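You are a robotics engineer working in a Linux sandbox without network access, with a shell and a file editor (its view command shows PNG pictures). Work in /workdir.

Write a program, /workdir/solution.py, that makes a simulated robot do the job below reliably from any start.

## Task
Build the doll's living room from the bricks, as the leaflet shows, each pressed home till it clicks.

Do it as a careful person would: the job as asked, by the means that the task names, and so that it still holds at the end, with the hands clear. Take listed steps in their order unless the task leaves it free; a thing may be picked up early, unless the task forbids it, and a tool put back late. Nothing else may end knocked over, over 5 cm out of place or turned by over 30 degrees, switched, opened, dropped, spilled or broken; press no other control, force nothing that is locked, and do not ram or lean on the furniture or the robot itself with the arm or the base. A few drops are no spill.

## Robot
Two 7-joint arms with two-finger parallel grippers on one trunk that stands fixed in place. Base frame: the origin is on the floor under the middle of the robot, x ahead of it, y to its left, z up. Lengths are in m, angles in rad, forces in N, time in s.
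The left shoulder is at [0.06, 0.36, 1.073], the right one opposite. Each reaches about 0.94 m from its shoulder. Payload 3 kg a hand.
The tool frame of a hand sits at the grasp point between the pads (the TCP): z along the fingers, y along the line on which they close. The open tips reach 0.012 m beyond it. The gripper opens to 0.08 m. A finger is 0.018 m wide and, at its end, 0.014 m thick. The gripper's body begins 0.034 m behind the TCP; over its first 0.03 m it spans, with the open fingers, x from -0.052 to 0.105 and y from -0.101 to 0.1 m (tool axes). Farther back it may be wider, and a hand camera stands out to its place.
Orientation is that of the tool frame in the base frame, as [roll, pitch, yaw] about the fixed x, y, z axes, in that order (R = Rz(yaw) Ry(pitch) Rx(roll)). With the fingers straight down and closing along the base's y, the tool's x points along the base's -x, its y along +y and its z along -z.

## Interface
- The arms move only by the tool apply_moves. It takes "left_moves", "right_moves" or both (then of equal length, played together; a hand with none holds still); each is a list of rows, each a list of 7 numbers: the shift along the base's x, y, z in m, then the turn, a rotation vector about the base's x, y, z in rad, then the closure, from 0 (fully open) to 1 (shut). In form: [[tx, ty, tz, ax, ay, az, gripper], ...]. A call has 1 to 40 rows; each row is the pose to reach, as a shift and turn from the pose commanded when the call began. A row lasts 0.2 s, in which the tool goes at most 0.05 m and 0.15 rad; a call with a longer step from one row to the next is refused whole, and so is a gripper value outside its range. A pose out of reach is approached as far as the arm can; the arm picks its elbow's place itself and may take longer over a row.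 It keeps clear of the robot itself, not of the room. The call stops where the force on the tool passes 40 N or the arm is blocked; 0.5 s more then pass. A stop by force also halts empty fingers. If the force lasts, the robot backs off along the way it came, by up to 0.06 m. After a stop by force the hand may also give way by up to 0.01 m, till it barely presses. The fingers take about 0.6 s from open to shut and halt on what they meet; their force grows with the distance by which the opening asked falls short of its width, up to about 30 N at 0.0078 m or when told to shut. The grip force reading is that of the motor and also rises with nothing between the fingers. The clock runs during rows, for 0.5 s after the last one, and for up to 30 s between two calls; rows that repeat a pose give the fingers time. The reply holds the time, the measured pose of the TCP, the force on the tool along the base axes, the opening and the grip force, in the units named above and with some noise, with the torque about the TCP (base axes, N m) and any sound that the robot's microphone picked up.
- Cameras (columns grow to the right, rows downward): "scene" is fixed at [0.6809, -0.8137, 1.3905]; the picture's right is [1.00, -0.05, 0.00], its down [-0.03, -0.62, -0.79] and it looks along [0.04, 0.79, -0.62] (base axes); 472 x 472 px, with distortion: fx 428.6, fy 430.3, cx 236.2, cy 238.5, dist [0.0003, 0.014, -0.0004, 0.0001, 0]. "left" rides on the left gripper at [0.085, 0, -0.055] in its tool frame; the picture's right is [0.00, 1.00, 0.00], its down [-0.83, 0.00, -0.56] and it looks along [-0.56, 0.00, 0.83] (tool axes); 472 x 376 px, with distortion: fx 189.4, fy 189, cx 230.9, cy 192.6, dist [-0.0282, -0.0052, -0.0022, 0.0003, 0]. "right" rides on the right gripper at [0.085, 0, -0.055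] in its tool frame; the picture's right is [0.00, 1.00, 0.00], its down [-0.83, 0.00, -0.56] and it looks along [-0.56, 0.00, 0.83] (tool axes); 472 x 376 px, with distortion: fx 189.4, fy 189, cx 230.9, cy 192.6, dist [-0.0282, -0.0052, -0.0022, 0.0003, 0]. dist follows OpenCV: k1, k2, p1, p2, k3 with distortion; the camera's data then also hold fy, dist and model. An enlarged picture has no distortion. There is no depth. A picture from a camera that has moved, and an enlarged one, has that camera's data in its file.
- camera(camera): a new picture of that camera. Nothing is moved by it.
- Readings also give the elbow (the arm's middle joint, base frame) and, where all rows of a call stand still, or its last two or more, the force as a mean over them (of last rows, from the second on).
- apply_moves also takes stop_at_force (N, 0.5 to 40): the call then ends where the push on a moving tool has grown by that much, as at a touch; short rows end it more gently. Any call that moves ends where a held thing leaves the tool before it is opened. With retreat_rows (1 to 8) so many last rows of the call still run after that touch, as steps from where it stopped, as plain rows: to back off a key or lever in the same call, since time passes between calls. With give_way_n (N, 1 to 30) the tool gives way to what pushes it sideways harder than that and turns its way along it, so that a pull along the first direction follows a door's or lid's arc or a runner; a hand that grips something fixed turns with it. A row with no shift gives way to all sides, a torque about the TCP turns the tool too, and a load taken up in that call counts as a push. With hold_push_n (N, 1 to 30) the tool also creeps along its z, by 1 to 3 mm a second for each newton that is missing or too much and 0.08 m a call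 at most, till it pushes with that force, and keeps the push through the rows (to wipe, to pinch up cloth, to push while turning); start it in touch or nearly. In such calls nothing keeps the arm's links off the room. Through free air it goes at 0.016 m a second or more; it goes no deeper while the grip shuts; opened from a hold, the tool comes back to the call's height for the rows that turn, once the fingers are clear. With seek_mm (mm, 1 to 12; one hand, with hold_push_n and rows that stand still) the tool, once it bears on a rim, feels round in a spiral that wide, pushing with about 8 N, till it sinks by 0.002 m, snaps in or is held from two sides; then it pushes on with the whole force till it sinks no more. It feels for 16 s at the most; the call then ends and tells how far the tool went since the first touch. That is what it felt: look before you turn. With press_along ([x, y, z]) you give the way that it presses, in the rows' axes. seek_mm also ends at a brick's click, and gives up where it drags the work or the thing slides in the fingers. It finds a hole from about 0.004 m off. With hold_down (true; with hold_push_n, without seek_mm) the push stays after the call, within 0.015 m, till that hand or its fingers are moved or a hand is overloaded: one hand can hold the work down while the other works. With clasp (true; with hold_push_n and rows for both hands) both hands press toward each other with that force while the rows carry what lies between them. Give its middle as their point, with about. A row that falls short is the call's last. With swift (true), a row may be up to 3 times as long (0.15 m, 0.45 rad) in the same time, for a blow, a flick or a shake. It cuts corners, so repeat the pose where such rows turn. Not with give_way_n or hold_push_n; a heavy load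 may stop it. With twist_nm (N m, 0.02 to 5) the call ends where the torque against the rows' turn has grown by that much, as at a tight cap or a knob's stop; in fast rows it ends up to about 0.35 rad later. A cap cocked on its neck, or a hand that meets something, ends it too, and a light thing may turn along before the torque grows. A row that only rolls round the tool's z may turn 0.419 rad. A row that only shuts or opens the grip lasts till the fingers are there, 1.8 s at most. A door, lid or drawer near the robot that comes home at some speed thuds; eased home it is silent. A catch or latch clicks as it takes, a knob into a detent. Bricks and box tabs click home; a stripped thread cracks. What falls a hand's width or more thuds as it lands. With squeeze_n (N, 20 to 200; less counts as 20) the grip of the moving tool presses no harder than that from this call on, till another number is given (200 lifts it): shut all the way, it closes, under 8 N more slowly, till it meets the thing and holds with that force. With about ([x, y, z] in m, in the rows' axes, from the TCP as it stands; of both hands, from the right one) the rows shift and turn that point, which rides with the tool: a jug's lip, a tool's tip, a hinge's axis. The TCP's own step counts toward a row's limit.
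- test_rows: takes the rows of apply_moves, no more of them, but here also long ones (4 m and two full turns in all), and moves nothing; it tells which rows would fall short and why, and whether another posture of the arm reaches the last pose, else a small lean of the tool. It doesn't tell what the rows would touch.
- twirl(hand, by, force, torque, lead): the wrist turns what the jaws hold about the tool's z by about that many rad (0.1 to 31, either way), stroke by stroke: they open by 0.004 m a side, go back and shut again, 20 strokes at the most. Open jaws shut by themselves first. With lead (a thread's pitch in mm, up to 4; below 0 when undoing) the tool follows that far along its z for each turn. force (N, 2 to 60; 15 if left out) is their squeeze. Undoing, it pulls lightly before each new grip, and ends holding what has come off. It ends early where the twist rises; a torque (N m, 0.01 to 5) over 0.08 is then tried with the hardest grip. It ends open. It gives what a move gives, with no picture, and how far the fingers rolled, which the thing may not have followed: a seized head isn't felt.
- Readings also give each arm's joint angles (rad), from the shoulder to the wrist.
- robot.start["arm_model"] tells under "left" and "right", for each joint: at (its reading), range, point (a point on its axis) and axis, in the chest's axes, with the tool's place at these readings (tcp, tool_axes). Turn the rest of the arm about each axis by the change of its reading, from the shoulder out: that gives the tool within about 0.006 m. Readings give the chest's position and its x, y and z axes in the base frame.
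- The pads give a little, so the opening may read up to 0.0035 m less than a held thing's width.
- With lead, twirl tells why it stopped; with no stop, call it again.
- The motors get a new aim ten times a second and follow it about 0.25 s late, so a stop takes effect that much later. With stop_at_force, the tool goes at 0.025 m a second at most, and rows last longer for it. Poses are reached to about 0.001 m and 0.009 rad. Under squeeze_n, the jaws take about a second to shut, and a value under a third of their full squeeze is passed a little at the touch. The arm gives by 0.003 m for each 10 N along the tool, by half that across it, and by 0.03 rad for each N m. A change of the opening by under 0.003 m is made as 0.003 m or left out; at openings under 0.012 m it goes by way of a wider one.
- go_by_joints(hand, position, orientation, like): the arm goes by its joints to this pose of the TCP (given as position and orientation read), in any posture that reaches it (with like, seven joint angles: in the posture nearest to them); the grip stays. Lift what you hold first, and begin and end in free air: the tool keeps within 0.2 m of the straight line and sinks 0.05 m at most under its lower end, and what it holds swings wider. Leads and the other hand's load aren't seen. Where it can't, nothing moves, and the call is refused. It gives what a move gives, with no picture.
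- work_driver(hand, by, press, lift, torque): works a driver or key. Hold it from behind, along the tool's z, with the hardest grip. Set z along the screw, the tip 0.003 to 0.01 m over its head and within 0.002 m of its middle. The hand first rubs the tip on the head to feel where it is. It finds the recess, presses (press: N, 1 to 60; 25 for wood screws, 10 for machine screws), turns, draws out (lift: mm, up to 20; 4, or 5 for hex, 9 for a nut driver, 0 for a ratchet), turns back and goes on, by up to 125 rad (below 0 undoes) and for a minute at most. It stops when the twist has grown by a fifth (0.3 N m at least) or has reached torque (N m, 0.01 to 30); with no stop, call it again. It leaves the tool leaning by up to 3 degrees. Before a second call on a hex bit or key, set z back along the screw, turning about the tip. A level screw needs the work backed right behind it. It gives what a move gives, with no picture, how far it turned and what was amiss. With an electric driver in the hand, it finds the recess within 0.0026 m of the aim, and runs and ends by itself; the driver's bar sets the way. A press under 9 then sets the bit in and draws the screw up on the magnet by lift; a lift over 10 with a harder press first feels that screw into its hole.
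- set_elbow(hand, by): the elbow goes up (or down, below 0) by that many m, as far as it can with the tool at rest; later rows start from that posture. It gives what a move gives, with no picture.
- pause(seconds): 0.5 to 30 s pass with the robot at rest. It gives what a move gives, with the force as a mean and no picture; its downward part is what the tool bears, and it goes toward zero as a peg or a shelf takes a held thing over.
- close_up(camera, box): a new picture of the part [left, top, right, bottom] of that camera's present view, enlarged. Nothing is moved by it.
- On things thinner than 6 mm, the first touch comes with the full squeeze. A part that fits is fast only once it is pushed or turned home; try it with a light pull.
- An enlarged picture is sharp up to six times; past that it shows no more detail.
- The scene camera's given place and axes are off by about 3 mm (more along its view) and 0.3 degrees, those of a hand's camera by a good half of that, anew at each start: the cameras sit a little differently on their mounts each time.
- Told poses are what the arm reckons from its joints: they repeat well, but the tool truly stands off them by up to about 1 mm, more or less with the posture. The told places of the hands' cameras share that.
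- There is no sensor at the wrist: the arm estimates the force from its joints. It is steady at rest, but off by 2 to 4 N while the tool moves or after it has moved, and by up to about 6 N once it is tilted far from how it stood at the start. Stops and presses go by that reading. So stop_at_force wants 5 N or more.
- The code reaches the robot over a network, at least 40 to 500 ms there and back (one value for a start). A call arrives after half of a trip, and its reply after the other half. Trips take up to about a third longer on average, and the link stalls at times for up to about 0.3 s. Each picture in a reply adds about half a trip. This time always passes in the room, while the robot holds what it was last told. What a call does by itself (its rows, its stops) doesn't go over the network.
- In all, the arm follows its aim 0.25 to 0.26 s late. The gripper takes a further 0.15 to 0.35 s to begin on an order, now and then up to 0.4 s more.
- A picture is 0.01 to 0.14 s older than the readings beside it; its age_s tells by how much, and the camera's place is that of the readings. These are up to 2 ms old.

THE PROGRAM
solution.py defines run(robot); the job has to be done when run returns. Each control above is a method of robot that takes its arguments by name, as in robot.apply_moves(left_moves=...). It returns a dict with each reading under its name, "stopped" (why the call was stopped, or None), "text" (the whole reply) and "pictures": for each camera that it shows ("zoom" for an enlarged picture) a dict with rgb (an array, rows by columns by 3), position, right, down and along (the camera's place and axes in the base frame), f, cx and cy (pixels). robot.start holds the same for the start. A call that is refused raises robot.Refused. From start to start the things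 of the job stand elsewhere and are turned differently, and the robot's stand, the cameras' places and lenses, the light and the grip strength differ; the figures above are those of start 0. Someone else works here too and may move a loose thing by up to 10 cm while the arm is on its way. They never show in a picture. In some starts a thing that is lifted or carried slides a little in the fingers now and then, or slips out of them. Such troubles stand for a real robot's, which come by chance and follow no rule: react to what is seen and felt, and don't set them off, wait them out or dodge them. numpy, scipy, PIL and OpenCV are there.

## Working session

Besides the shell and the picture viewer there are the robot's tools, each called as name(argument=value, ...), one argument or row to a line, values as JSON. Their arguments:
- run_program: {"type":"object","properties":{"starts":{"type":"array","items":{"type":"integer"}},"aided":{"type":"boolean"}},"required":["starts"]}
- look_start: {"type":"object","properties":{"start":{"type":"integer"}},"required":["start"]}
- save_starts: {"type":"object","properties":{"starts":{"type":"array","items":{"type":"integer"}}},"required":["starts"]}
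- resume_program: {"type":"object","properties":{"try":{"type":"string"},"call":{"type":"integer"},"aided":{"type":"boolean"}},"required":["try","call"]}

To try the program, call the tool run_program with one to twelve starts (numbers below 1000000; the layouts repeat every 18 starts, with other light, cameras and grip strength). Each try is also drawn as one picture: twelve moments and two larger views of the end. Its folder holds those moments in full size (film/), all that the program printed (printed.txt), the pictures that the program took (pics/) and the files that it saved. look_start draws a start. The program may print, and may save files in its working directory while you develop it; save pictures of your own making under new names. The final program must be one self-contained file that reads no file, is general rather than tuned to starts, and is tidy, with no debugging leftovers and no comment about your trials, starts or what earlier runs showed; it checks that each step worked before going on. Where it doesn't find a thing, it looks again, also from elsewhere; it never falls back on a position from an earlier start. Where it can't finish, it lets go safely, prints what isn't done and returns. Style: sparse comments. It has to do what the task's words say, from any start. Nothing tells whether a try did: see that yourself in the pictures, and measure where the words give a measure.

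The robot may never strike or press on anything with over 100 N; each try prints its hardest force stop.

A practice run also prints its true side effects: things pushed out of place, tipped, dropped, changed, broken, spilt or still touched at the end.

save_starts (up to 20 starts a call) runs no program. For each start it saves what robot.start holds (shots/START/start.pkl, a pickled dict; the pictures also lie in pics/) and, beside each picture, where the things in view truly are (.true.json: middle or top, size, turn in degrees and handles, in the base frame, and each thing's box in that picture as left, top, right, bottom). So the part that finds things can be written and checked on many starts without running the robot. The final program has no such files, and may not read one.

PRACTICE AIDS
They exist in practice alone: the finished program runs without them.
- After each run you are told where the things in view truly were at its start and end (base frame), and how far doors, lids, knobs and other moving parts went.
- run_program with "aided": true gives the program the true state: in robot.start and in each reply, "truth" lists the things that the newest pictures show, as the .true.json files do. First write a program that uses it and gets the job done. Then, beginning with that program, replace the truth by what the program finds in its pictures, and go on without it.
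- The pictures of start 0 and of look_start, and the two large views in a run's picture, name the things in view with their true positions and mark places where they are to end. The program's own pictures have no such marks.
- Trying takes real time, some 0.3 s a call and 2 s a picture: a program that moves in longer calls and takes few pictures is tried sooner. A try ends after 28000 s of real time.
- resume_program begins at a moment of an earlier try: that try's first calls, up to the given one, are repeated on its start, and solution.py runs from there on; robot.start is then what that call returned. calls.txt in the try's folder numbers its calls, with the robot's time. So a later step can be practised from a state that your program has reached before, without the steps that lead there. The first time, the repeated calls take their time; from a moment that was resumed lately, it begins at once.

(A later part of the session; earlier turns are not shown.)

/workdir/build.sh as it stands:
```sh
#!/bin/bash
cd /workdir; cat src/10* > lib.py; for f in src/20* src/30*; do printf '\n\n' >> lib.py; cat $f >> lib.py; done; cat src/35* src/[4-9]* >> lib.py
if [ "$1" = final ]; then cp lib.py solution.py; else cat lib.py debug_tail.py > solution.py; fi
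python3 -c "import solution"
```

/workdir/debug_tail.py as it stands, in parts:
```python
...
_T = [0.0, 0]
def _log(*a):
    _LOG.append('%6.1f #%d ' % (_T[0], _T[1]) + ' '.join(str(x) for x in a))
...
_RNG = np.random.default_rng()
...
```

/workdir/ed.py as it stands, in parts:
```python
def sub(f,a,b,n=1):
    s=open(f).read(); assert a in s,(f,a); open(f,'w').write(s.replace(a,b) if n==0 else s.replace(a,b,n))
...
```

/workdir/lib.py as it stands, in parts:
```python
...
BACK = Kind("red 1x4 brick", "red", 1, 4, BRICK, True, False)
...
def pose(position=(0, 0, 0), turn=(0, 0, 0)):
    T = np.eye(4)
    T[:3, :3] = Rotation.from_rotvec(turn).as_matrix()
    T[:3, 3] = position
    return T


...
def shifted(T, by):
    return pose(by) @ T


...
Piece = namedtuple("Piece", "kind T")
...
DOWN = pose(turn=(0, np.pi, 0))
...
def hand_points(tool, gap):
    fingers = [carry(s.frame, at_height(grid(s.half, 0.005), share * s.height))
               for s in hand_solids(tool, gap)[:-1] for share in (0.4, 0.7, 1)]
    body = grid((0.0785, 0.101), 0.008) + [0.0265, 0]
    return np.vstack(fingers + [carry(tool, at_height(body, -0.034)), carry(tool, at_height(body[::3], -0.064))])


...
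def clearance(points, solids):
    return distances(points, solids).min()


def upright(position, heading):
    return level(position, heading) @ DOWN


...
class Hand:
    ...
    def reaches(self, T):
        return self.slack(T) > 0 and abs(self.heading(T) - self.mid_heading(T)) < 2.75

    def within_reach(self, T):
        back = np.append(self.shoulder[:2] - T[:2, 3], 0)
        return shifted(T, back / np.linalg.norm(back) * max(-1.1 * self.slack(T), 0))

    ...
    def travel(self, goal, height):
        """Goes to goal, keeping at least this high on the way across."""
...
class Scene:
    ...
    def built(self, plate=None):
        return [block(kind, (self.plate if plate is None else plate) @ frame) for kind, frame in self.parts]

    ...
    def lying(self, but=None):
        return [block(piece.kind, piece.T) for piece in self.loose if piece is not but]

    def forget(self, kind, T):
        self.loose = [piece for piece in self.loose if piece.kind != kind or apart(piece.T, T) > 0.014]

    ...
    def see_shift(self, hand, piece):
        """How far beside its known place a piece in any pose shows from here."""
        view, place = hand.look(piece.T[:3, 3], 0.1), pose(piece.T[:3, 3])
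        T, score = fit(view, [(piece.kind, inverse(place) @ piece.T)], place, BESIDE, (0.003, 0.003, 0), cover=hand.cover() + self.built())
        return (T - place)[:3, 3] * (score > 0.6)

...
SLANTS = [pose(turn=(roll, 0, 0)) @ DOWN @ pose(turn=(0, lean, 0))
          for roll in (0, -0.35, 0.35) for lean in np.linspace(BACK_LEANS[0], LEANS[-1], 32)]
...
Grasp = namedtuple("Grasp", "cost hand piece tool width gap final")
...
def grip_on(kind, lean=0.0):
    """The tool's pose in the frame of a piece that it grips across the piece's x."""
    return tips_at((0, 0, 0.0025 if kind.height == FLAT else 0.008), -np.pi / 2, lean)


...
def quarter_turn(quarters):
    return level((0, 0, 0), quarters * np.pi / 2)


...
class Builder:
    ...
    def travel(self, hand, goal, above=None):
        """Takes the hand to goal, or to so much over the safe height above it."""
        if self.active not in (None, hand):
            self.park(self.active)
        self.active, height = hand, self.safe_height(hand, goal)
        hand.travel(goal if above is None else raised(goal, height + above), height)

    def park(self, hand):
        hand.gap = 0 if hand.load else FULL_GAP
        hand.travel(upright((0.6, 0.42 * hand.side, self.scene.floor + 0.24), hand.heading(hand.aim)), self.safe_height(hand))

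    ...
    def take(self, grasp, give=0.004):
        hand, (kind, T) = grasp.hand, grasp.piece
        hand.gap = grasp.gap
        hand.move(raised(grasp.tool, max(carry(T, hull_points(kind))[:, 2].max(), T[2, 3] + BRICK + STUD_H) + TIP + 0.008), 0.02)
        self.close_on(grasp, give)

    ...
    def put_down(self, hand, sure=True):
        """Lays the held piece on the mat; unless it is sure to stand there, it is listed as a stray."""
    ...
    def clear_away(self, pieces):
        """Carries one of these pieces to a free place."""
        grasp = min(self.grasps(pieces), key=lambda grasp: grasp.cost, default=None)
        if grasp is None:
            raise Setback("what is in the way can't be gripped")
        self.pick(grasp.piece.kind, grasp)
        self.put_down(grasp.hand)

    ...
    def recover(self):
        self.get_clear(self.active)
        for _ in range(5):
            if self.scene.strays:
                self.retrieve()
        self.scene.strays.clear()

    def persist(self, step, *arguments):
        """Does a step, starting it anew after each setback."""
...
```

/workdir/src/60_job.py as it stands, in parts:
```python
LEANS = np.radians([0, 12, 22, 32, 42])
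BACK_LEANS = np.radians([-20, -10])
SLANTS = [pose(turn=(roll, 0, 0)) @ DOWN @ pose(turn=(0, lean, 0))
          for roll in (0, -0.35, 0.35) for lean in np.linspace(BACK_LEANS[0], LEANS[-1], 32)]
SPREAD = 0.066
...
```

```bash
cd /workdir; cp -r src src_022; python3 hs.py 022_start421 022_start423 | grep "1x4" | sed 's/ | /\n   /g' | cut -c1-170; python3 hs.py 022_start414 022_start419 022_start420| grep "<<" | sed 's/ | /\n   /g' | cut -c1-200
```

```text
#406 10 red 1x4 brick  any
   #417 [718 180 754 /94 z 8.4 s0.82 w1.11 t 17 G(left 11.22 0.064 0.078 4 -20)
   #439 [716 226 745 /1 z -0.3 s0.97 w0.89 t 13
#469 11 red 1x4 brick  path
   #480 [670 149 752 /88 z 6.9 s0.81 w1.12 t 10 G(left 12.57 0.064 0.078 -213 -10)
   #501 [720 194 752 /89 z 6.9 s0.81 w1.13 t 8 G(left 11.44 0.064 0.078 -213 -10)
   #522 [720 222 752 /89 z 7.2 s0.81 w1.14 t 15 G(left 11.44 0.064 0.078 -213 -10)
   #543 [720 226 753 /90 z 7.2 s0.80 w1.13 t 17 G(left 11.50 0.064 0.078 -213 -10)
   #564 [728 214 752 /90 z 7.0 s0.81 w1.14 t 27 G(left 11.49 0.064 0.078 -213 -10) <<pick the red 1x4 brick is not seen plainly #588>>
   #597 [724 231 751 /89 z 5.9 s0.81 w1.13 t 20 G(left 11.46 0.064 0.078 -212 -10)
   #618 [740 232 753 /90 z 7.4 s0.79 w1.12 t 13 G(left 11.56 0.064 0.078 -212 -10)
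   #639 [741 234 752 /89 z 6.7 s0.82 w1.13 t 9 G(left 11.46 0.064 0.078 -212 -10)
   #660 [740 239 752 /89 z 6.7 s0.82 w1.13 t 13 G(left 11.42 0.064 0.078 -212 -10)
   #681 [751 243 752 /89 z 7.0 s0.81 w1.13 t 8 G(left 11.46 0.064 0.078 -212 -10)
   #714 [741 236 752 /87 z 7.2 s0.86 w1.11 t 19 G(left 11.27 0.064 0.078 -211 -10)
   #735 [745 236 752 /89 z 6.7 s0.83 w1.13 t 16 G(left 11.45 0.064 0.078 -211 -10)
   #756 [756 235 753 /90 z 7.3 s0.82 w1.14 t 22 G(left 11.75 0.064 0.078 -211 -10)
   #777 [770 250 751 /89 z 6.0 s0.82 w1.16 t 14 G(left 12.21 0.064 0.078 -211 -10)
   #798 [770 242 751 /85 z 5.9 s0.86 w1.13 t 17 G(left 12.39 0.064 0.072 -210 -10)
   #831 [771 248 752 /87 z 7.2 s0.85 w1.11 t 17 G(left 12.39 0.064 0.072 -210 -10)
   #852 [774 249 751 /90 z 6.2 s0.81 w1.14 t 19 G(left 12.75 0.064 0.078 -209 -10)
   #873 [766 240 752 /87 z 6.3 s0.86 w1.13 t 8 G(left 12.42 0.064 0.078 -209 -10)
   #894 [767 245 752 /89 z 6.7 s0.81 w1.12 t 12 G(left 12.39 0.064 0.072 -209 -10)
   #915 [766 250 752 /89 z 6.3 s0.82 w1.13 t 14 G(left 13.63 0.064 0.078 -33 12)
   #946 [760 254 754 /91 z 8.5 s0.89 w1.05 t 8 G(left 10.93 0.064 0.078 102 -20)
   #967 [763 246 745 /1 z -0.3 s0.96 w0.91 t 8
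#642 11 red 1x4 brick  seat
   #653 [809 28 753 /91 z 7.6 s0.81 w1.13 t 19 G(left 13.32 0.064 0.078 -10 -10)
   #673 [711 184 753 /90 z 7.3 s0.85 w1.04 t 19 G(left 13.50 0.064 0.072 80 -10)
   #694 [708 178 753 /90 z 7.4 s0.84 w1.06 t 8 G(left 15.54 0.023 0.037 -190 -0)
   #714 [709 200 752 /89 z 7.0 s0.86 w1.05 t 11 G(left 11.79 0.064 0.078 79 -10)
   #734 [707 181 753 /89 z 7.5 s0.85 w1.06 t 18 G(left 13.87 0.064 0.072 78 -10) <<pick the red 1x4 brick is not seen plainly #757>>
   #766 [704 182 753 /90 z 7.5 s0.84 w1.06 t 8 G(left 12.37 0.064 0.072 75 -10)
   #787 [711 185 753 /89 z 7.4 s0.85 w1.06 t 21 G(left 13.86 0.064 0.072 75 -10)
   #808 [709 186 752 /89 z 7.2 s0.80 w1.07 t 17 G(left 13.90 0.064 0.072 73 -10)
   #829 [705 186 753 /89 z 7.4 s0.81 w1.08 t 13 G(left 12.33 0.064 0.072 72 -10)
   #850 [712 204 754 /95 z 8.7 s0.84 w1.06 t 10 G(left 12.10 0.064 0.078 90 -10)
   #882 [713 186 754 /95 z 8.7 s0.83 w1.03 t 6 G(left 12.71 0.064 0.078 89 -10)
   #903 [714 181 754 /94 z 8.3 s0.85 w1.04 t 8 G(left 13.53 0.064 0.078 88 -10)
   #924 [714 185 754 /94 z 8.9 s0.85 w1.06 t 4 G(left 12.31 0.064 0.078 94 -10)
   #945 [715 191 754 /95 z 8.4 s0.83 w1.06 t 4 G(left 12.08 0.064 0.078 93 -10)
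   #966 [717 189 753 /94 z 8.0 s0.83 w1.05 t 5 G(left 11.91 0.064 0.078 93 -10)
   #998 [717 187 754 /95 z 8.9 s0.83 w1.04 t 5 G(left 12.37 0.064 0.078 93 -10)
   #1019 [718 195 753 /95 z 8.1 s0.83 w1.04 t 6 G(left 11.93 0.064 0.078 94 -10)
   #1040 [718 193 754 /95 z 8.3 s0.84 w1.05 t 6 G(left 12.19 0.064 0.078 94 -10)
   #1061 [709 192 754 /94 z 8.3 s0.83 w1.05 t 6 G(left 11.89 0.064 0.078 94 -10)
   #1082 [709 186 753 /95 z 8.1 s0.84 w1.04 t 6 G(left 12.32 0.064 0.072 93 -10)
   #1114 [708 193 754 /96 z 9.0 s0.83 w1.05 t 6 G(left 12.13 0.064 0.078 95 -10)
   #1135 [711 193 753 /95 z 8.1 s0.85 w1.05 t 5 G(left 12.10 0.064 0.078 95 -10)
   #1156 [714 191 754 /95 z 8.5 s0.83 w1.05 t 6 G(left 12.01 0.064 0.078 96 -10)
   #1177 [716 192 754 /95 z 9.1 s0.84 w1.06 t 6 G(left 12.11 0.064 0.078 96 -10)
   #1198 [706 189 754 /96 z 8.9 s0.82 w1.06 t 6 G(left 12.07 0.064 0.078 96 -10)
 <<slide_plate the base plate has moved #11>>
#900 18 green round brick  tilt
   #914 [829 50 760 /89 z 14.8 s0.82 w0.45 t 15 G(left 18.30 0.029 0.037 -175 12) <<put_down stopped in row 3 (left hand): the held thing left the tool; the commanded pose is now the measured one #920
   #931 [830 52 760 /88 z 15.2 s0.84 w0.43 t 13 G(left 18.48 0.028 0.036 -174 12) <<retrieve the grip on the green round brick missed #940>>
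   #950 [830 49 760 /88 z 14.7 s0.76 w0.49 t 11 G(left 18.50 0.028 0.036 -174 12)
   #969 [830 46 760 /88 z 15.3 s0.79 w0.43 t 13 G(left 19.35 0.026 0.040 -174 22)
   #988 [830 46 760 /88 z 15.0 s0.82 w0.40 t 16 G(left 18.65 0.027 0.041 -174 22)
   #1007 [829 58 759 /88 z 14.0 s0.83 w0.38 t 15 G(left 13.75 0.032 0.040 -175 12)
   #1030 [729 185 760 /90 z 14.7 s0.84 w0.73 t 4 G(left 11.02 0.032 0.046 6 -20)
   #1050 [706 180 745 /1 z -0.2 s0.94 w0.60 t 7
#1076 19 pink round plate  any
   #1087 [760 0 777 /0 z 32.2 s0.92 w1.23 t 4 G(left 8.19 0.032 0.046 -10 -0)
   #1108 [712 179 745 /1 z -0.2 s0.93 w1.34 t 4 <<contact the base plate is out of reach #1130>>
#666 14 brown 2x2 brick  any
   #677 [847 -83 771 /179 z 22.5 s0.96 w0.63 t 11 G(right 18.21 0.036 0.050 214 12) <<turn_over the grip on the brown 2x2 brick missed #698>>
   #714 [755 -224 770 /180 z 21.4 s0.94 w0.61 t 9 G(right 14.37 0.032 0.046 180 -0)
   #749 [684 156 747 /0 z -1.4 s0.96 w0.66 t 23
#900 17 orange 2x6 plate  any
   #911 [721 -130 786 /57 z 37.6 s0.83 w1.12 t 38 G(right 17.56 0.017 0.031 155 -0) <<put_down the place on the mat is not free #922>>
   #939 [725 -258 747 /0 z -1.3 s0.91 w1.26 t 27
#183 6 white tile  any
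   #194 [685 -75 768 /129 z 21.7 s0.56 w0.97 t 2 G(right 15.71 0.032 0.040 185 -20)
   #215 [754 -192 751 /178 z 4.7 s0.97 w1.33 t 3 G(right 15.20 0.032 0.046 186 -0)
   #250 [732 233 745 /4 z -2.2 s0.82 w1.18 t 3 <<pick the white tile is not seen plainly #297>>
   #308 [816 -361 748 /2 z 0.9 s0.83 w1.30 t 6
#316 7 white tile  any
   #327 [787 -10 751 /179 z 4.5 s0.95 w1.29 t 4 G(right 15.93 0.032 0.046 11 -10)
   #358 [731 232 746 /2 z -1.2 s0.95 w1.33 t 5 <<set_on stopped in row 13 (left hand): the held thing left the tool; the commanded pose is now the measured one #427>>
   #438 [699 42 776 /3 z 29.6 s0.94 w1.31 t 6 G(left 9.14 0.032 0.046 -86 -0)
   #458 [724 233 746 /4 z -0.3 s0.99 w1.36 t 4
```

```bash
cd /workdir && cat exp_flip.py; python3 - <<'E'
from ed import *
sub(J,'np.linspace(BACK_LEANS[0], LEANS[-1], 32)]','np.radians(range(-20, 53, 2))]')
sub(J,'''SLANTS = [pose(turn=(roll, 0, 0)) @ DOWN @ pose(turn=(0, lean, 0))
          for roll''','''SLANTS = [pose(turn=(roll, 0, 0)) @ DOWN @ pose(turn=(0, lean, 0)) for roll''')
E
grep -n SLANTS src/60_job.py; grep -n "def free_spot" -A28 src/60_job.py
```

```text
def _build(self):
    for hand in self.hands:
        self.park(hand)
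    for step, hand in itertools.product((self.survey, self.calibrate), self.hands):
        self.persist(step, hand)
    kinds = [SEAT, LEG, TOP, BACK, BLUE_TILE, STEM, FLOWER, WHITE_TILE, POT]
    _RNG.shuffle(kinds)
    for kind in kinds[:4]:
        gs = [g for g in self.grasps([p for p in self.scene.loose if p.kind == kind]) if tilt_of(g.tool @ DOWN) < 0.1]
        if not gs:
            print('no', kind.name); continue
        try:
            _log('add ======== 0 %s [' % kind.name)
            g = self.pick(kind, min(gs, key=lambda g: g.cost))
            hand = g.hand
            hand.load = hand.load._replace(T=hand.load.T @ pose((0, 0, kind.height), (np.pi, 0, 0)))
            self.scene.see_load = lambda *a: False
            _log('INJECTED flip')
            hand = self.turn_over(hand)
            del self.scene.see_load
            hand.load = hand.load._replace(T=hand.load.T @ pose((0, 0, kind.height), (np.pi, 0, 0)))
            self.travel(hand, hand.within_reach(upright((0.75, 0.2 * hand.side, self.scene.floor + 0.15), hand.heading(hand.aim))))
            _l = globals()['laying']
            globals()['laying'] = lambda k, h: shifted(tips_at((0, 0, 0.001), 0, 0), (0, 0, max(-carry(tips_at((0, 0, 0.001), 0, 0) @ h, hull_points(k))[:, 2].min(), 0)))
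            try:
                self.put_down(hand, sure=False)
            finally:
                globals()['laying'] = _l
            self.recover()
            print(kind.name, 'done', len(self.scene.loose))
        except Setback as e:
            self.scene.__dict__.pop('see_load', None)
            print(kind.name, e); self.recover()
Builder.build = _build
5:SLANTS = [pose(turn=(roll, 0, 0)) @ DOWN @ pose(turn=(0, lean, 0)) for roll in (0, -0.35, 0.35) for lean in np.radians(range(-20, 53, 2))]
38:    return min(SLANTS, key=lambda tool: tilt_of(tool @ held) + 0.6 * abs(tool[2, 1]) + 0.02 * abs(tool[2, 0]))
339:    def free_spot(self, hand):
340-        """The tool's pose at a roomy place nearby where its load can be put down and, if possible, taken up well."""
341-        scene, (kind, held, width) = self.scene, hand.load
342-        laid, others, size = laying(held), scene.built() + scene.lying(), half_size(kind).mean()
343-        points = np.vstack([carry(laid @ held, hull_points(kind)), hand_points(laid, width + 0.01) - (0, 0, 0.001)])
344-        laid = shifted(laid, (0, 0, -points[:, 2].min()))
345-        leans = (BACK_LEANS[0], LEANS[-1]) if tilt_of(laid @ held) > 0.3 else (0,)
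346-        next_grips = [tips_at((0, 0, 0), 0, lean) for lean in leans]
347-        spots = grid((0.36, 0.6, 0), 0.012) + (*hand.pose[:2, 3], scene.floor)
348-        insets = np.array([scene.inset(spot) for spot in spots]) - half_size(kind).max()
349-        rooms = np.minimum.reduce([insets + 0.01, distances(spots, scene.lying()) - size, (distances(spots, scene.built()) - size) / 2.5])
350-        options = []
351-        for turn in spread(np.pi, np.pi / 4):
352-            facing = level((0, 0, 0), hand.heading(hand.aim) + turn)
353-            for spot, room in zip(spots[rooms > 0.005], rooms[rooms > 0.005]):
354-                place = shifted(facing, spot)
355-                cramped = any(hand.slack(place @ grip) < 0.008 for grip in next_grips)
356-                options.append((apart(place, hand.pose) + 15 * max(0.03 - room, 0) + 0.06 * abs(turn) + cramped, place))
357-        shadow = carry(laid @ held, skin(kind, 0.008)[0]) * (1, 1, 0)
358-        for _, place in sorted(options, key=lambda option: option[0]):
359-            if (hand.reaches(place @ laid) and clearance(carry(place, shadow), others) > 0.006
360-                    and clearance(hand_points(place @ laid, width + 0.01), others) > 0.004):
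361-                return place @ laid
362-        raise Setback("there is no free place on the mat")
363-
364-    def put_down(self, hand, sure=True):
365-        """Lays the held piece on the mat; unless it is sure to stand there, it is listed as a stray."""
366-        for _ in range(3):
367-            self.travel(hand, self.free_spot(hand), 0.02)
```

```bash
cd /workdir && grep -l "no free place" runs/02*/log.txt; cat > exp_side.py <<'E'

INJECT = 0
def _build(self):
    for hand in self.hands:
        self.park(hand)
    for step, hand in itertools.product((self.survey, self.calibrate), self.hands):
        self.persist(step, hand)
    for n in range(5):
        kind = BACK
        try:
            gs = []
            for p in self.scene.loose:
                for hand in self.hands:
                    for q in (1, 3):
                        tool = p.T @ quarter_turn(q) @ grip_on(kind)
                        if p.kind == kind and hand.reaches(tool) and clearance(hand_points(tool, 0.076), self.scene.built() + self.scene.lying(but=p)) > 0.002:
                            gs.append(Grasp(_RNG.random(), hand, p, tool, 0.0636, 0.076, False))
            if not gs:
                self.clear_away([p for p in self.scene.loose if p.kind == kind]); print('moved'); continue
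            g = min(gs, key=lambda g: g.cost); hand = g.hand
            _log('add ======== 0 %s [' % kind.name)
            hand.gap = g.gap; self.travel(hand, g.tool, 0.02)
            shift = self.scene.see_shift(hand, g.piece)
            self.scene.forget(*g.piece)
            self.take(g._replace(piece=Piece(kind, shifted(g.piece.T, shift)), tool=shifted(g.tool, shift)))
            _log('INJECTED side')
            self.travel(hand, hand.within_reach(upright((_RNG.uniform(0.68, 0.82), hand.side * _RNG.uniform(0.05, 0.4), self.scene.floor + 0.15), -hand.side * _RNG.uniform(-1, 3.5))))
            _l = globals()['laying']
            globals()['laying'] = lambda h: SLANTS[35]
            try:
                self.put_down(hand, sure=False)
            finally:
                globals()['laying'] = _l
            c = _T[1]
            self.recover()
            print(kind.name, 'done', len(self.scene.loose), _T[1] - c)
        except Setback as e:
            print(kind.name, e); self.recover()
Builder.build = _build
E
./build.sh; cat lib.py debug_tail.py exp_side.py > solution.py; python3 -c "import solution"
```

```text
(no output)
```

run_program(
  starts=[421,423,402,411],
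)

```text
start 421: the program ran to its end; ended at 650 s after 252 calls; force stops 0; side effects: none; picture: runs/023_start421/film.png
truly, at the start (base frame, m): beige base plate middle [0.765, -0.034, 0.751], turned -91.0 degrees; red two-by-three brick middle [0.892, 0.33, 0.758], turned -91.0 degrees; red two-by-three brick middle [0.771, 0.329, 0.758], turned 91.0 degrees; red two-by-three brick middle [0.764, -0.205, 0.758], turned 87.0 degrees; red two-by-three brick middle [0.702, -0.392, 0.758], turned 88.0 degrees; red two-by-three brick middle [0.829, -0.206, 0.758], turned -91.0 degrees; red two-by-three brick middle [0.766, 0.253, 0.758], turned -90.0 degrees; blue two-by-two building tile middle [0.832, 0.262, 0.749], turned 87.0 degrees; white two-by-two building tile middle [0.762, -0.274, 0.749], turned -87.0 degrees; white two-by-two building tile middle [0.828, -0.35, 0.749], turned -95.0 degrees; blue two-by-two building tile middle [0.703, 0.153, 0.749], turned 89.0 degrees; red one-by-four brick middle [0.694, 0.232, 0.758], turned 89.0 degrees; red one-by-four brick middle [0.695, 0.326, 0.758], turned 90.0 degrees; red two-by-three brick middle [0.828, 0.33, 0.758], turned 93.0 degrees; red two-by-three brick middle [0.824, -0.281, 0.758], turned -89.0 degrees; white two-by-two brick middle [0.894, 0.261, 0.758], turned 90.0 degrees
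truly, at the end (base frame, m): beige base plate middle [0.685, 0.004, 0.751], turned -90.0 degrees; red two-by-three brick middle [0.893, 0.33, 0.758], turned -91.0 degrees; red two-by-three brick middle [0.771, 0.329, 0.758], turned 91.0 degrees; red two-by-three brick middle [0.764, -0.205, 0.758], turned 87.0 degrees; red two-by-three brick middle [0.702, -0.392, 0.758], turned 88.0 degrees; red two-by-three brick middle [0.829, -0.206, 0.758], turned -91.0 degrees; red two-by-three brick middle [0.766, 0.253, 0.758], turned -90.0 degrees; blue two-by-two building tile middle [0.832, 0.262, 0.749], turned 87.0 degrees; white two-by-two building tile middle [0.762, -0.274, 0.749], turned -87.0 degrees; white two-by-two building tile middle [0.828, -0.35, 0.749], turned -95.0 degrees; blue two-by-two building tile middle [0.703, 0.153, 0.749], turned 89.0 degrees; red one-by-four brick middle [0.702, 0.225, 0.758], turned -101.0 degrees; red one-by-four brick middle [0.702, 0.332, 0.758], turned 94.0 degrees; red two-by-three brick middle [0.828, 0.33, 0.758], turned 93.0 degrees; red two-by-three brick middle [0.824, -0.281, 0.758], turned -89.0 degrees; white two-by-two brick middle [0.894, 0.261, 0.758], turned 90.0 degrees
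moved
red 1x4 brick done 20 30
red 1x4 brick done 20 30
red 1x4 brick done 20 30
red 1x4 brick done 20 51
not built: the last 20 pieces of the leaflet, from the red 2x3 brick on
clicks 0 pulled [-0.08   0.038  0.   ]
sim 650 real 1023

start 423: the program ran to its end; ended at 445 s after 162 calls; force stops 0; side effects: none; picture: runs/023_start423/film.png
truly, at the start (base frame, m): beige base plate middle [0.76, -0.065, 0.751], turned -92.0 degrees; red two-by-three brick middle [0.889, 0.298, 0.758], turned -91.0 degrees; red two-by-three brick middle [0.767, 0.297, 0.758], turned 91.0 degrees; red two-by-three brick middle [0.758, -0.236, 0.758], turned 87.0 degrees; red two-by-three brick middle [0.696, -0.423, 0.758], turned 88.0 degrees; red two-by-three brick middle [0.824, -0.237, 0.758], turned -92.0 degrees; red two-by-three brick middle [0.762, 0.222, 0.758], turned -90.0 degrees; blue two-by-two building tile middle [0.828, 0.23, 0.749], turned 87.0 degrees; white two-by-two building tile middle [0.756, -0.305, 0.749], turned -87.0 degrees; white two-by-two building tile middle [0.822, -0.382, 0.749], turned -95.0 degrees; blue two-by-two building tile middle [0.698, 0.122, 0.749], turned 89.0 degrees; red one-by-four brick middle [0.69, 0.201, 0.758], turned 89.0 degrees; red one-by-four brick middle [0.691, 0.295, 0.758], turned 90.0 degrees; red two-by-three brick middle [0.824, 0.299, 0.758], turned 93.0 degrees; red two-by-three brick middle [0.818, -0.312, 0.758], turned -90.0 degrees; white two-by-two brick middle [0.89, 0.23, 0.758], turned 89.0 degrees
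truly, at the end (base frame, m): beige base plate middle [0.681, -0.007, 0.751], turned -92.0 degrees; red two-by-three brick middle [0.889, 0.298, 0.758], turned -91.0 degrees; red two-by-three brick middle [0.767, 0.297, 0.758], turned 91.0 degrees; red two-by-three brick middle [0.758, -0.236, 0.758], turned 87.0 degrees; red two-by-three brick middle [0.696, -0.423, 0.758], turned 88.0 degrees; red two-by-three brick middle [0.824, -0.237, 0.758], turned -92.0 degrees; red two-by-three brick middle [0.762, 0.222, 0.758], turned -90.0 degrees; blue two-by-two building tile middle [0.828, 0.23, 0.749], turned 87.0 degrees; white two-by-two building tile middle [0.756, -0.305, 0.749], turned -87.0 degrees; white two-by-two building tile middle [0.822, -0.382, 0.749], turned -95.0 degrees; blue two-by-two building tile middle [0.698, 0.122, 0.749], turned 89.0 degrees; red one-by-four brick middle [0.706, 0.207, 0.758], turned -74.0 degrees; red one-by-four brick middle [0.7, 0.299, 0.758], turned 88.0 degrees; red two-by-three brick middle [0.824, 0.299, 0.758], turned 93.0 degrees; red two-by-three brick middle [0.818, -0.312, 0.758], turned -90.0 degrees; white two-by-two brick middle [0.89, 0.23, 0.758], turned 89.0 degrees
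red 1x4 brick stopped in row 7 (left hand): the held thing left the tool; the commanded pose is now the measured one
red 1x4 brick stopped in row 15 (left hand): the held thing left the tool; the commanded pose is now the measured one
moved
moved
moved
not built: the last 20 pieces of the leaflet, from the red 2x3 brick on
clicks 0 pulled [-0.079  0.059  0.   ]
sim 445 real 668

start 402: the program ran to its end; ended at 765 s after 303 calls; force stops 0; side effects: none; picture: runs/023_start402/film.png
truly, at the start (base frame, m): beige base plate middle [0.745, -0.046, 0.751], turned -90.0 degrees; red two-by-three brick middle [0.865, 0.32, 0.758], turned -90.0 degrees; red two-by-three brick middle [0.743, 0.316, 0.758], turned 92.0 degrees; red two-by-three brick middle [0.748, -0.217, 0.758], turned 88.0 degrees; red two-by-three brick middle [0.69, -0.406, 0.758], turned 90.0 degrees; red two-by-three brick middle [0.814, -0.217, 0.758], turned -90.0 degrees; red two-by-three brick middle [0.74, 0.241, 0.758], turned -88.0 degrees; blue two-by-two building tile middle [0.805, 0.251, 0.749], turned 88.0 degrees; white two-by-two building tile middle [0.748, -0.287, 0.749], turned -86.0 degrees; white two-by-two building tile middle [0.816, -0.361, 0.749], turned -93.0 degrees; blue two-by-two building tile middle [0.679, 0.139, 0.749], turned 90.0 degrees; red one-by-four brick middle [0.669, 0.217, 0.758], turned 90.0 degrees; red one-by-four brick middle [0.668, 0.312, 0.758], turned 91.0 degrees; red two-by-three brick middle [0.8, 0.319, 0.758], turned 94.0 degrees; red two-by-three brick middle [0.81, -0.292, 0.758], turned -88.0 degrees; white two-by-two brick middle [0.868, 0.252, 0.758], turned 91.0 degrees
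truly, at the end (base frame, m): beige base plate middle [0.677, -0.017, 0.751], turned -90.0 degrees; red two-by-three brick middle [0.865, 0.32, 0.758], turned -90.0 degrees; red two-by-three brick middle [0.743, 0.316, 0.758], turned 92.0 degrees; red two-by-three brick middle [0.748, -0.217, 0.758], turned 88.0 degrees; red two-by-three brick middle [0.69, -0.406, 0.758], turned 90.0 degrees; red two-by-three brick middle [0.814, -0.217, 0.758], turned -90.0 degrees; red two-by-three brick middle [0.74, 0.241, 0.758], turned -88.0 degrees; blue two-by-two building tile middle [0.805, 0.251, 0.749], turned 88.0 degrees; white two-by-two building tile middle [0.748, -0.287, 0.749], turned -86.0 degrees; white two-by-two building tile middle [0.816, -0.361, 0.749], turned -93.0 degrees; blue two-by-two building tile middle [0.679, 0.139, 0.749], turned 90.0 degrees; red one-by-four brick middle [0.681, 0.204, 0.758], turned -117.0 degrees; red one-by-four brick middle [0.846, -0.07, 0.758], turned 113.0 degrees; red two-by-three brick middle [0.8, 0.319, 0.758], turned 94.0 degrees; red two-by-three brick middle [0.81, -0.292, 0.758], turned -88.0 degrees; white two-by-two brick middle [0.868, 0.252, 0.758], turned 91.0 degrees
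red 1x4 brick stopped in row 18 (left hand): the held thing left the tool; the commanded pose is now the measured one
red 1x4 brick done 20 30
red 1x4 brick stopped in row 12 (left hand): the held thing left the tool; the commanded pose is now the measured one
red 1x4 brick done 20 34
red 1x4 brick done 20 38
not built: the last 20 pieces of the leaflet, from the red 2x3 brick on
clicks 0 pulled [-0.069  0.029  0.   ]
sim 765 real 1228

start 411: the program ran to its end; ended at 619 s after 230 calls; force stops 0; side effects: none; picture: runs/023_start411/film.png
truly, at the start (base frame, m): beige base plate middle [0.748, -0.067, 0.751], turned -88.0 degrees; red two-by-three brick middle [0.856, 0.303, 0.758], turned -88.0 degrees; red two-by-three brick middle [0.735, 0.295, 0.758], turned 94.0 degrees; red two-by-three brick middle [0.757, -0.238, 0.758], turned 90.0 degrees; red two-by-three brick middle [0.705, -0.428, 0.758], turned 91.0 degrees; red two-by-three brick middle [0.822, -0.236, 0.758], turned -88.0 degrees; red two-by-three brick middle [0.734, 0.22, 0.758], turned -87.0 degrees; blue two-by-two building tile middle [0.799, 0.232, 0.749], turned 90.0 degrees; white two-by-two building tile middle [0.758, -0.307, 0.749], turned -84.0 degrees; white two-by-two building tile middle [0.828, -0.38, 0.749], turned -92.0 degrees; blue two-by-two building tile middle [0.676, 0.116, 0.749], turned 92.0 degrees; red one-by-four brick middle [0.664, 0.194, 0.758], turned 92.0 degrees; red one-by-four brick middle [0.66, 0.288, 0.758], turned 93.0 degrees; red two-by-three brick middle [0.792, 0.3, 0.758], turned 96.0 degrees; red two-by-three brick middle [0.821, -0.311, 0.758], turned -86.0 degrees; white two-by-two brick middle [0.862, 0.235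, 0.758], turned 93.0 degrees
truly, at the end (base frame, m): beige base plate middle [0.671, -0.027, 0.751], turned -90.0 degrees; red two-by-three brick middle [0.856, 0.303, 0.758], turned -88.0 degrees; red two-by-three brick middle [0.735, 0.295, 0.758], turned 94.0 degrees; red two-by-three brick middle [0.757, -0.238, 0.758], turned 90.0 degrees; red two-by-three brick middle [0.705, -0.428, 0.758], turned 91.0 degrees; red two-by-three brick middle [0.822, -0.236, 0.758], turned -88.0 degrees; red two-by-three brick middle [0.735, 0.22, 0.758], turned -87.0 degrees; blue two-by-two building tile middle [0.799, 0.232, 0.749], turned 90.0 degrees; white two-by-two building tile middle [0.758, -0.307, 0.749], turned -84.0 degrees; white two-by-two building tile middle [0.828, -0.38, 0.749], turned -92.0 degrees; blue two-by-two building tile middle [0.676, 0.116, 0.749], turned 92.0 degrees; red one-by-four brick middle [0.68, 0.198, 0.758], turned -70.0 degrees; red one-by-four brick middle [0.678, 0.287, 0.758], turned -93.0 degrees; red two-by-three brick middle [0.792, 0.3, 0.758], turned 96.0 degrees; red two-by-three brick middle [0.821, -0.311, 0.758], turned -86.0 degrees; white two-by-two brick middle [0.862, 0.235, 0.758], turned 93.0 degrees
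red 1x4 brick done 20 30
red 1x4 brick done 20 30
red 1x4 brick done 20 30
moved
red 1x4 brick done 20 30
not built: the last 20 pieces of the leaflet, from the red 2x3 brick on
clicks 0 pulled [-0.081  0.04   0.   ]
sim 619 real 965
```

```bash
cd /workdir && python3 hs.py runs/023_* 2>/dev/null | head -0; python3 hs.py 023_start421 023_start423 023_start402 023_start411 | cut -c1-330; grep -B6 -h "held thing left" runs/023_start423/log.txt runs/023_start402/log.txt | grep " mv " | cut -c1-175
```

```text
023_start421
#57 0 red 1x4 brick  side | #76 [702 225 753 /88 z 7.6 s0.82 w1.13 t 6 G(left 9.84 0.064 0.078 -12 -20) | #97 [697 227 745 /0 z -0.3 s0.96 w1.02 t 6
#102 0 red 1x4 brick  side | #119 [705 334 753 /91 z 8.0 s0.85 w1.12 t 6 G(left 10.00 0.064 0.078 7 -20) | #140 [701 331 745 /0 z -0.3 s0.97 w1.00 t 6
#146 0 red 1x4 brick  side | #163 [698 238 751 /88 z 5.5 s0.72 w1.11 t 7 G(left 9.75 0.064 0.078 27 -20) | #184 [699 219 745 /0 z -0.2 s0.97 w1.00 t 5
#190 0 red 1x4 brick  side | #208 [686 229 753 /91 z 7.7 s0.77 w1.14 t 6 G(left 10.77 0.064 0.078 -192 -10) | #229 [742 221 755 /89 z 9.7 s0.84 w1.02 t 5 G(left 11.40 0.065 0.079 -11 -20) | #250 [702 226 745 /0 z -0.2 s0.95 w1.01 t 5
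023_start423
 <<put_down stopped in row 7 (left hand): the held thing left the tool; the commanded pose is now the measured one #50>> | #63 [700 298 745 /0 z -0.2 s0.97 w1.01 t 7
#69 0 red 1x4 brick  side | #86 [690 218 753 /87 z 7.8 s0.77 w1.11 t 10 G(left 9.76 0.064 0.078 21 -20) <<put_down stopped in row 15 (left hand): the held thing left the tool; the commanded pose is now the measured one #93>> | #104 [632 246 749 /82 z 4.4 s0.83 w1.11 t 7 G(left 10.08 0.064 0.078 -213 -10) | #124 [705 207 745 /0 z
023_start402
#46 0 red 1x4 brick  side | #64 [690 313 758 /100 z 10.2 s0.81 w1.08 t 7 G(left 11.01 0.064 0.078 -12 -20) <<put_down stopped in row 18 (left hand): the held thing left the tool; the commanded pose is now the measured one #71>> | #82 [683 323 772 /177 z 23.9 s0.96 w0.88 t 6 G(left 15.61 0.016 0.030 0 -0) | #114 [804 -151 747 /1 
#121 0 red 1x4 brick  side | #140 [690 316 756 /91 z 8.1 s0.87 w1.12 t 5 G(left 9.96 0.064 0.078 7 -20) | #161 [686 316 748 /1 z -0.3 s0.95 w0.99 t 7
#166 0 red 1x4 brick  side <<put_down stopped in row 12 (left hand): the held thing left the tool; the commanded pose is now the measured one #170>> | #180 [685 210 756 /88 z 7.7 s0.83 w1.14 t 5 G(left 10.07 0.064 0.072 16 -20) | #201 [681 205 748 /0 z 0.5 s0.96 w1.00 t 5
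#207 0 red 1x4 brick  side | #226 [786 -412 756 /89 z 7.9 s0.91 w1.08 t 7 G(right 9.80 0.064 0.078 75 -20) | #250 [787 -417 748 /0 z -0.3 s0.95 w0.91 t 5
#255 0 red 1x4 brick  side | #275 [856 -111 755 /91 z 6.8 s0.84 w1.09 t 7 G(right 10.06 0.064 0.078 -22 -20) | #301 [848 -66 747 /0 z -0.6 s0.95 w0.89 t 6
023_start411
#45 0 red 1x4 brick  side | #62 [678 190 753 /92 z 7.9 s0.90 w1.12 t 7 G(left 10.13 0.064 0.078 4 -20) | #83 [680 188 744 /0 z -0.7 s0.95 w0.98 t 10
#89 0 red 1x4 brick  side | #106 [686 304 753 /88 z 7.7 s0.82 w1.10 t 6 G(left 9.62 0.064 0.078 14 -20) | #127 [670 262 745 /0 z -0.2 s0.96 w0.96 t 7
#132 0 red 1x4 brick  side | #150 [680 275 752 /86 z 6.9 s0.90 w1.11 t 7 G(left 9.84 0.064 0.072 -4 -20) | #171 [675 275 745 /0 z -0.3 s0.96 w0.97 t 5
#188 0 red 1x4 brick  side | #207 [688 203 753 /88 z 7.6 s0.84 w1.13 t 7 G(left 9.78 0.064 0.078 18 -20) | #228 [679 199 744 /0 z -0.6 s0.94 w0.97 t 5
 135.4 #49   mv l 1 [  0.    0.  -19.8] [-0. -0.  0.] -> [0.7031, 0.2949, 0.8013] F [1.0, -1.4, -0.1] o 0.0147 33.2  
 137.8 #50   mv l 10 [  0.    0.2 -37.9] [-0. -0.  0.] -> [0.7037, 0.2948, 0.7813] F [-0.5, -0.6, 0.6] o 0.0 23.6 {'stop_at_force': 7} ['stopped in row 7 (left hand): the held
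 257.0 #89   mv l 4 [ -1.   -1.5 -35.6] [-0.  0. -0.] -> [0.6824, 0.2135, 0.7969] F [-0.4, -0.8, 0.2] o 0.0798 0.0  
 260.0 #90   mv l 9 [ -0.9  -0.1 -34.7] [-0.  0. -0.] -> [0.6819, 0.2135, 0.7625] F [0.2, -0.8, 0.2] o 0.0798 0.0 {'stop_at_force': 7} 
 262.0 #91   mv l 3 [0. 0. 0.] [ 0.  0. -0.] -> [0.6818, 0.2135, 0.7626] F [0.3, -1.1, 0.2] o 0.0633 33.2  
 264.3 #92   mv l 4 [ 0.   0.  35.4] [ 0. -0. -0.] -> [0.6811, 0.2135, 0.798] F [0.1, -1.0, -1.6] o 0.0633 33.1  
 268.7 #93   mv l 20 [  0.3 -12.   10. ] [  24.7   34.3 -108.2] -> [0.6811, 0.2053, 0.8049] F [-0.7, -0.5, -0.2] o 0.0 25.7  ['stopped in row 15 (left hand): the held thing le
 162.6 #67   mv l 4 [ -0.   -0.7 -32.1] [-0. -0. -0.] -> [0.6814, 0.3146, 0.8007] F [-1.4, -0.2, 1.5] o 0.0797 0.0  
 165.2 #68   mv l 10 [ -0.2  -0.1 -39.2] [-0. -0. -0.] -> [0.6813, 0.3142, 0.7614] F [-0.2, 0.2, 1.0] o 0.0797 0.1 {'stop_at_force': 7} 
 166.8 #69   mv l 3 [0. 0. 0.] [0. 0. 0.] -> [0.6813, 0.3142, 0.7615] F [-0.3, 0.2, 1.0] o 0.0634 25.9  
 168.4 #70   mv l 4 [ 0.   0.  35.6] [-0. -0.  0.] -> [0.6812, 0.3146, 0.7966] F [-0.9, 0.3, 0.6] o 0.0634 25.5  
 172.5 #71   mv l 20 [ 0.1 -0.2 12.1] [  44.7   20.7 -101.1] -> [0.6814, 0.3149, 0.8074] F [0.1, 0.1, 1.5] o 0.0192 0.2  ['stopped in row 18 (left hand): the held thing left t
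 414.0 #166   mv l 3 [0. 0. 0.] [-0. -0. -0.] -> [0.6861, 0.3156, 0.7653] F [-1.2, -0.4, 1.4] o 0.0627 25.8  
 415.4 #167   mv l 4 [ 0.   0.  35.7] [ 0. -0.  0.] -> [0.6864, 0.3159, 0.8006] F [-1.6, 0.6, 0.5] o 0.0627 25.8  
 417.3 #168   mv l 6 [  -4.8 -108.8   94.8] [-0.   0.   9.2] -> [0.6814, 0.2065, 0.8955] F [-0.4, 0.1, 0.6] o 0.0627 26.2  
 422.2 #169   mv l 20 [  0.    0.  -40.4] [  21.8   24.6 -119.3] -> [0.6813, 0.2065, 0.8556] F [0.0, -0.9, 2.4] o 0.0627 25.5  
 425.3 #170   mv l 17 [  0.    0.  -34.1] [  11.5  -23.6 -101.4] -> [0.6807, 0.2062, 0.8314] F [-1.7, 0.0, 0.5] o 0.0 20.8  ['stopped in row 12 (left hand): the held thing lef
```

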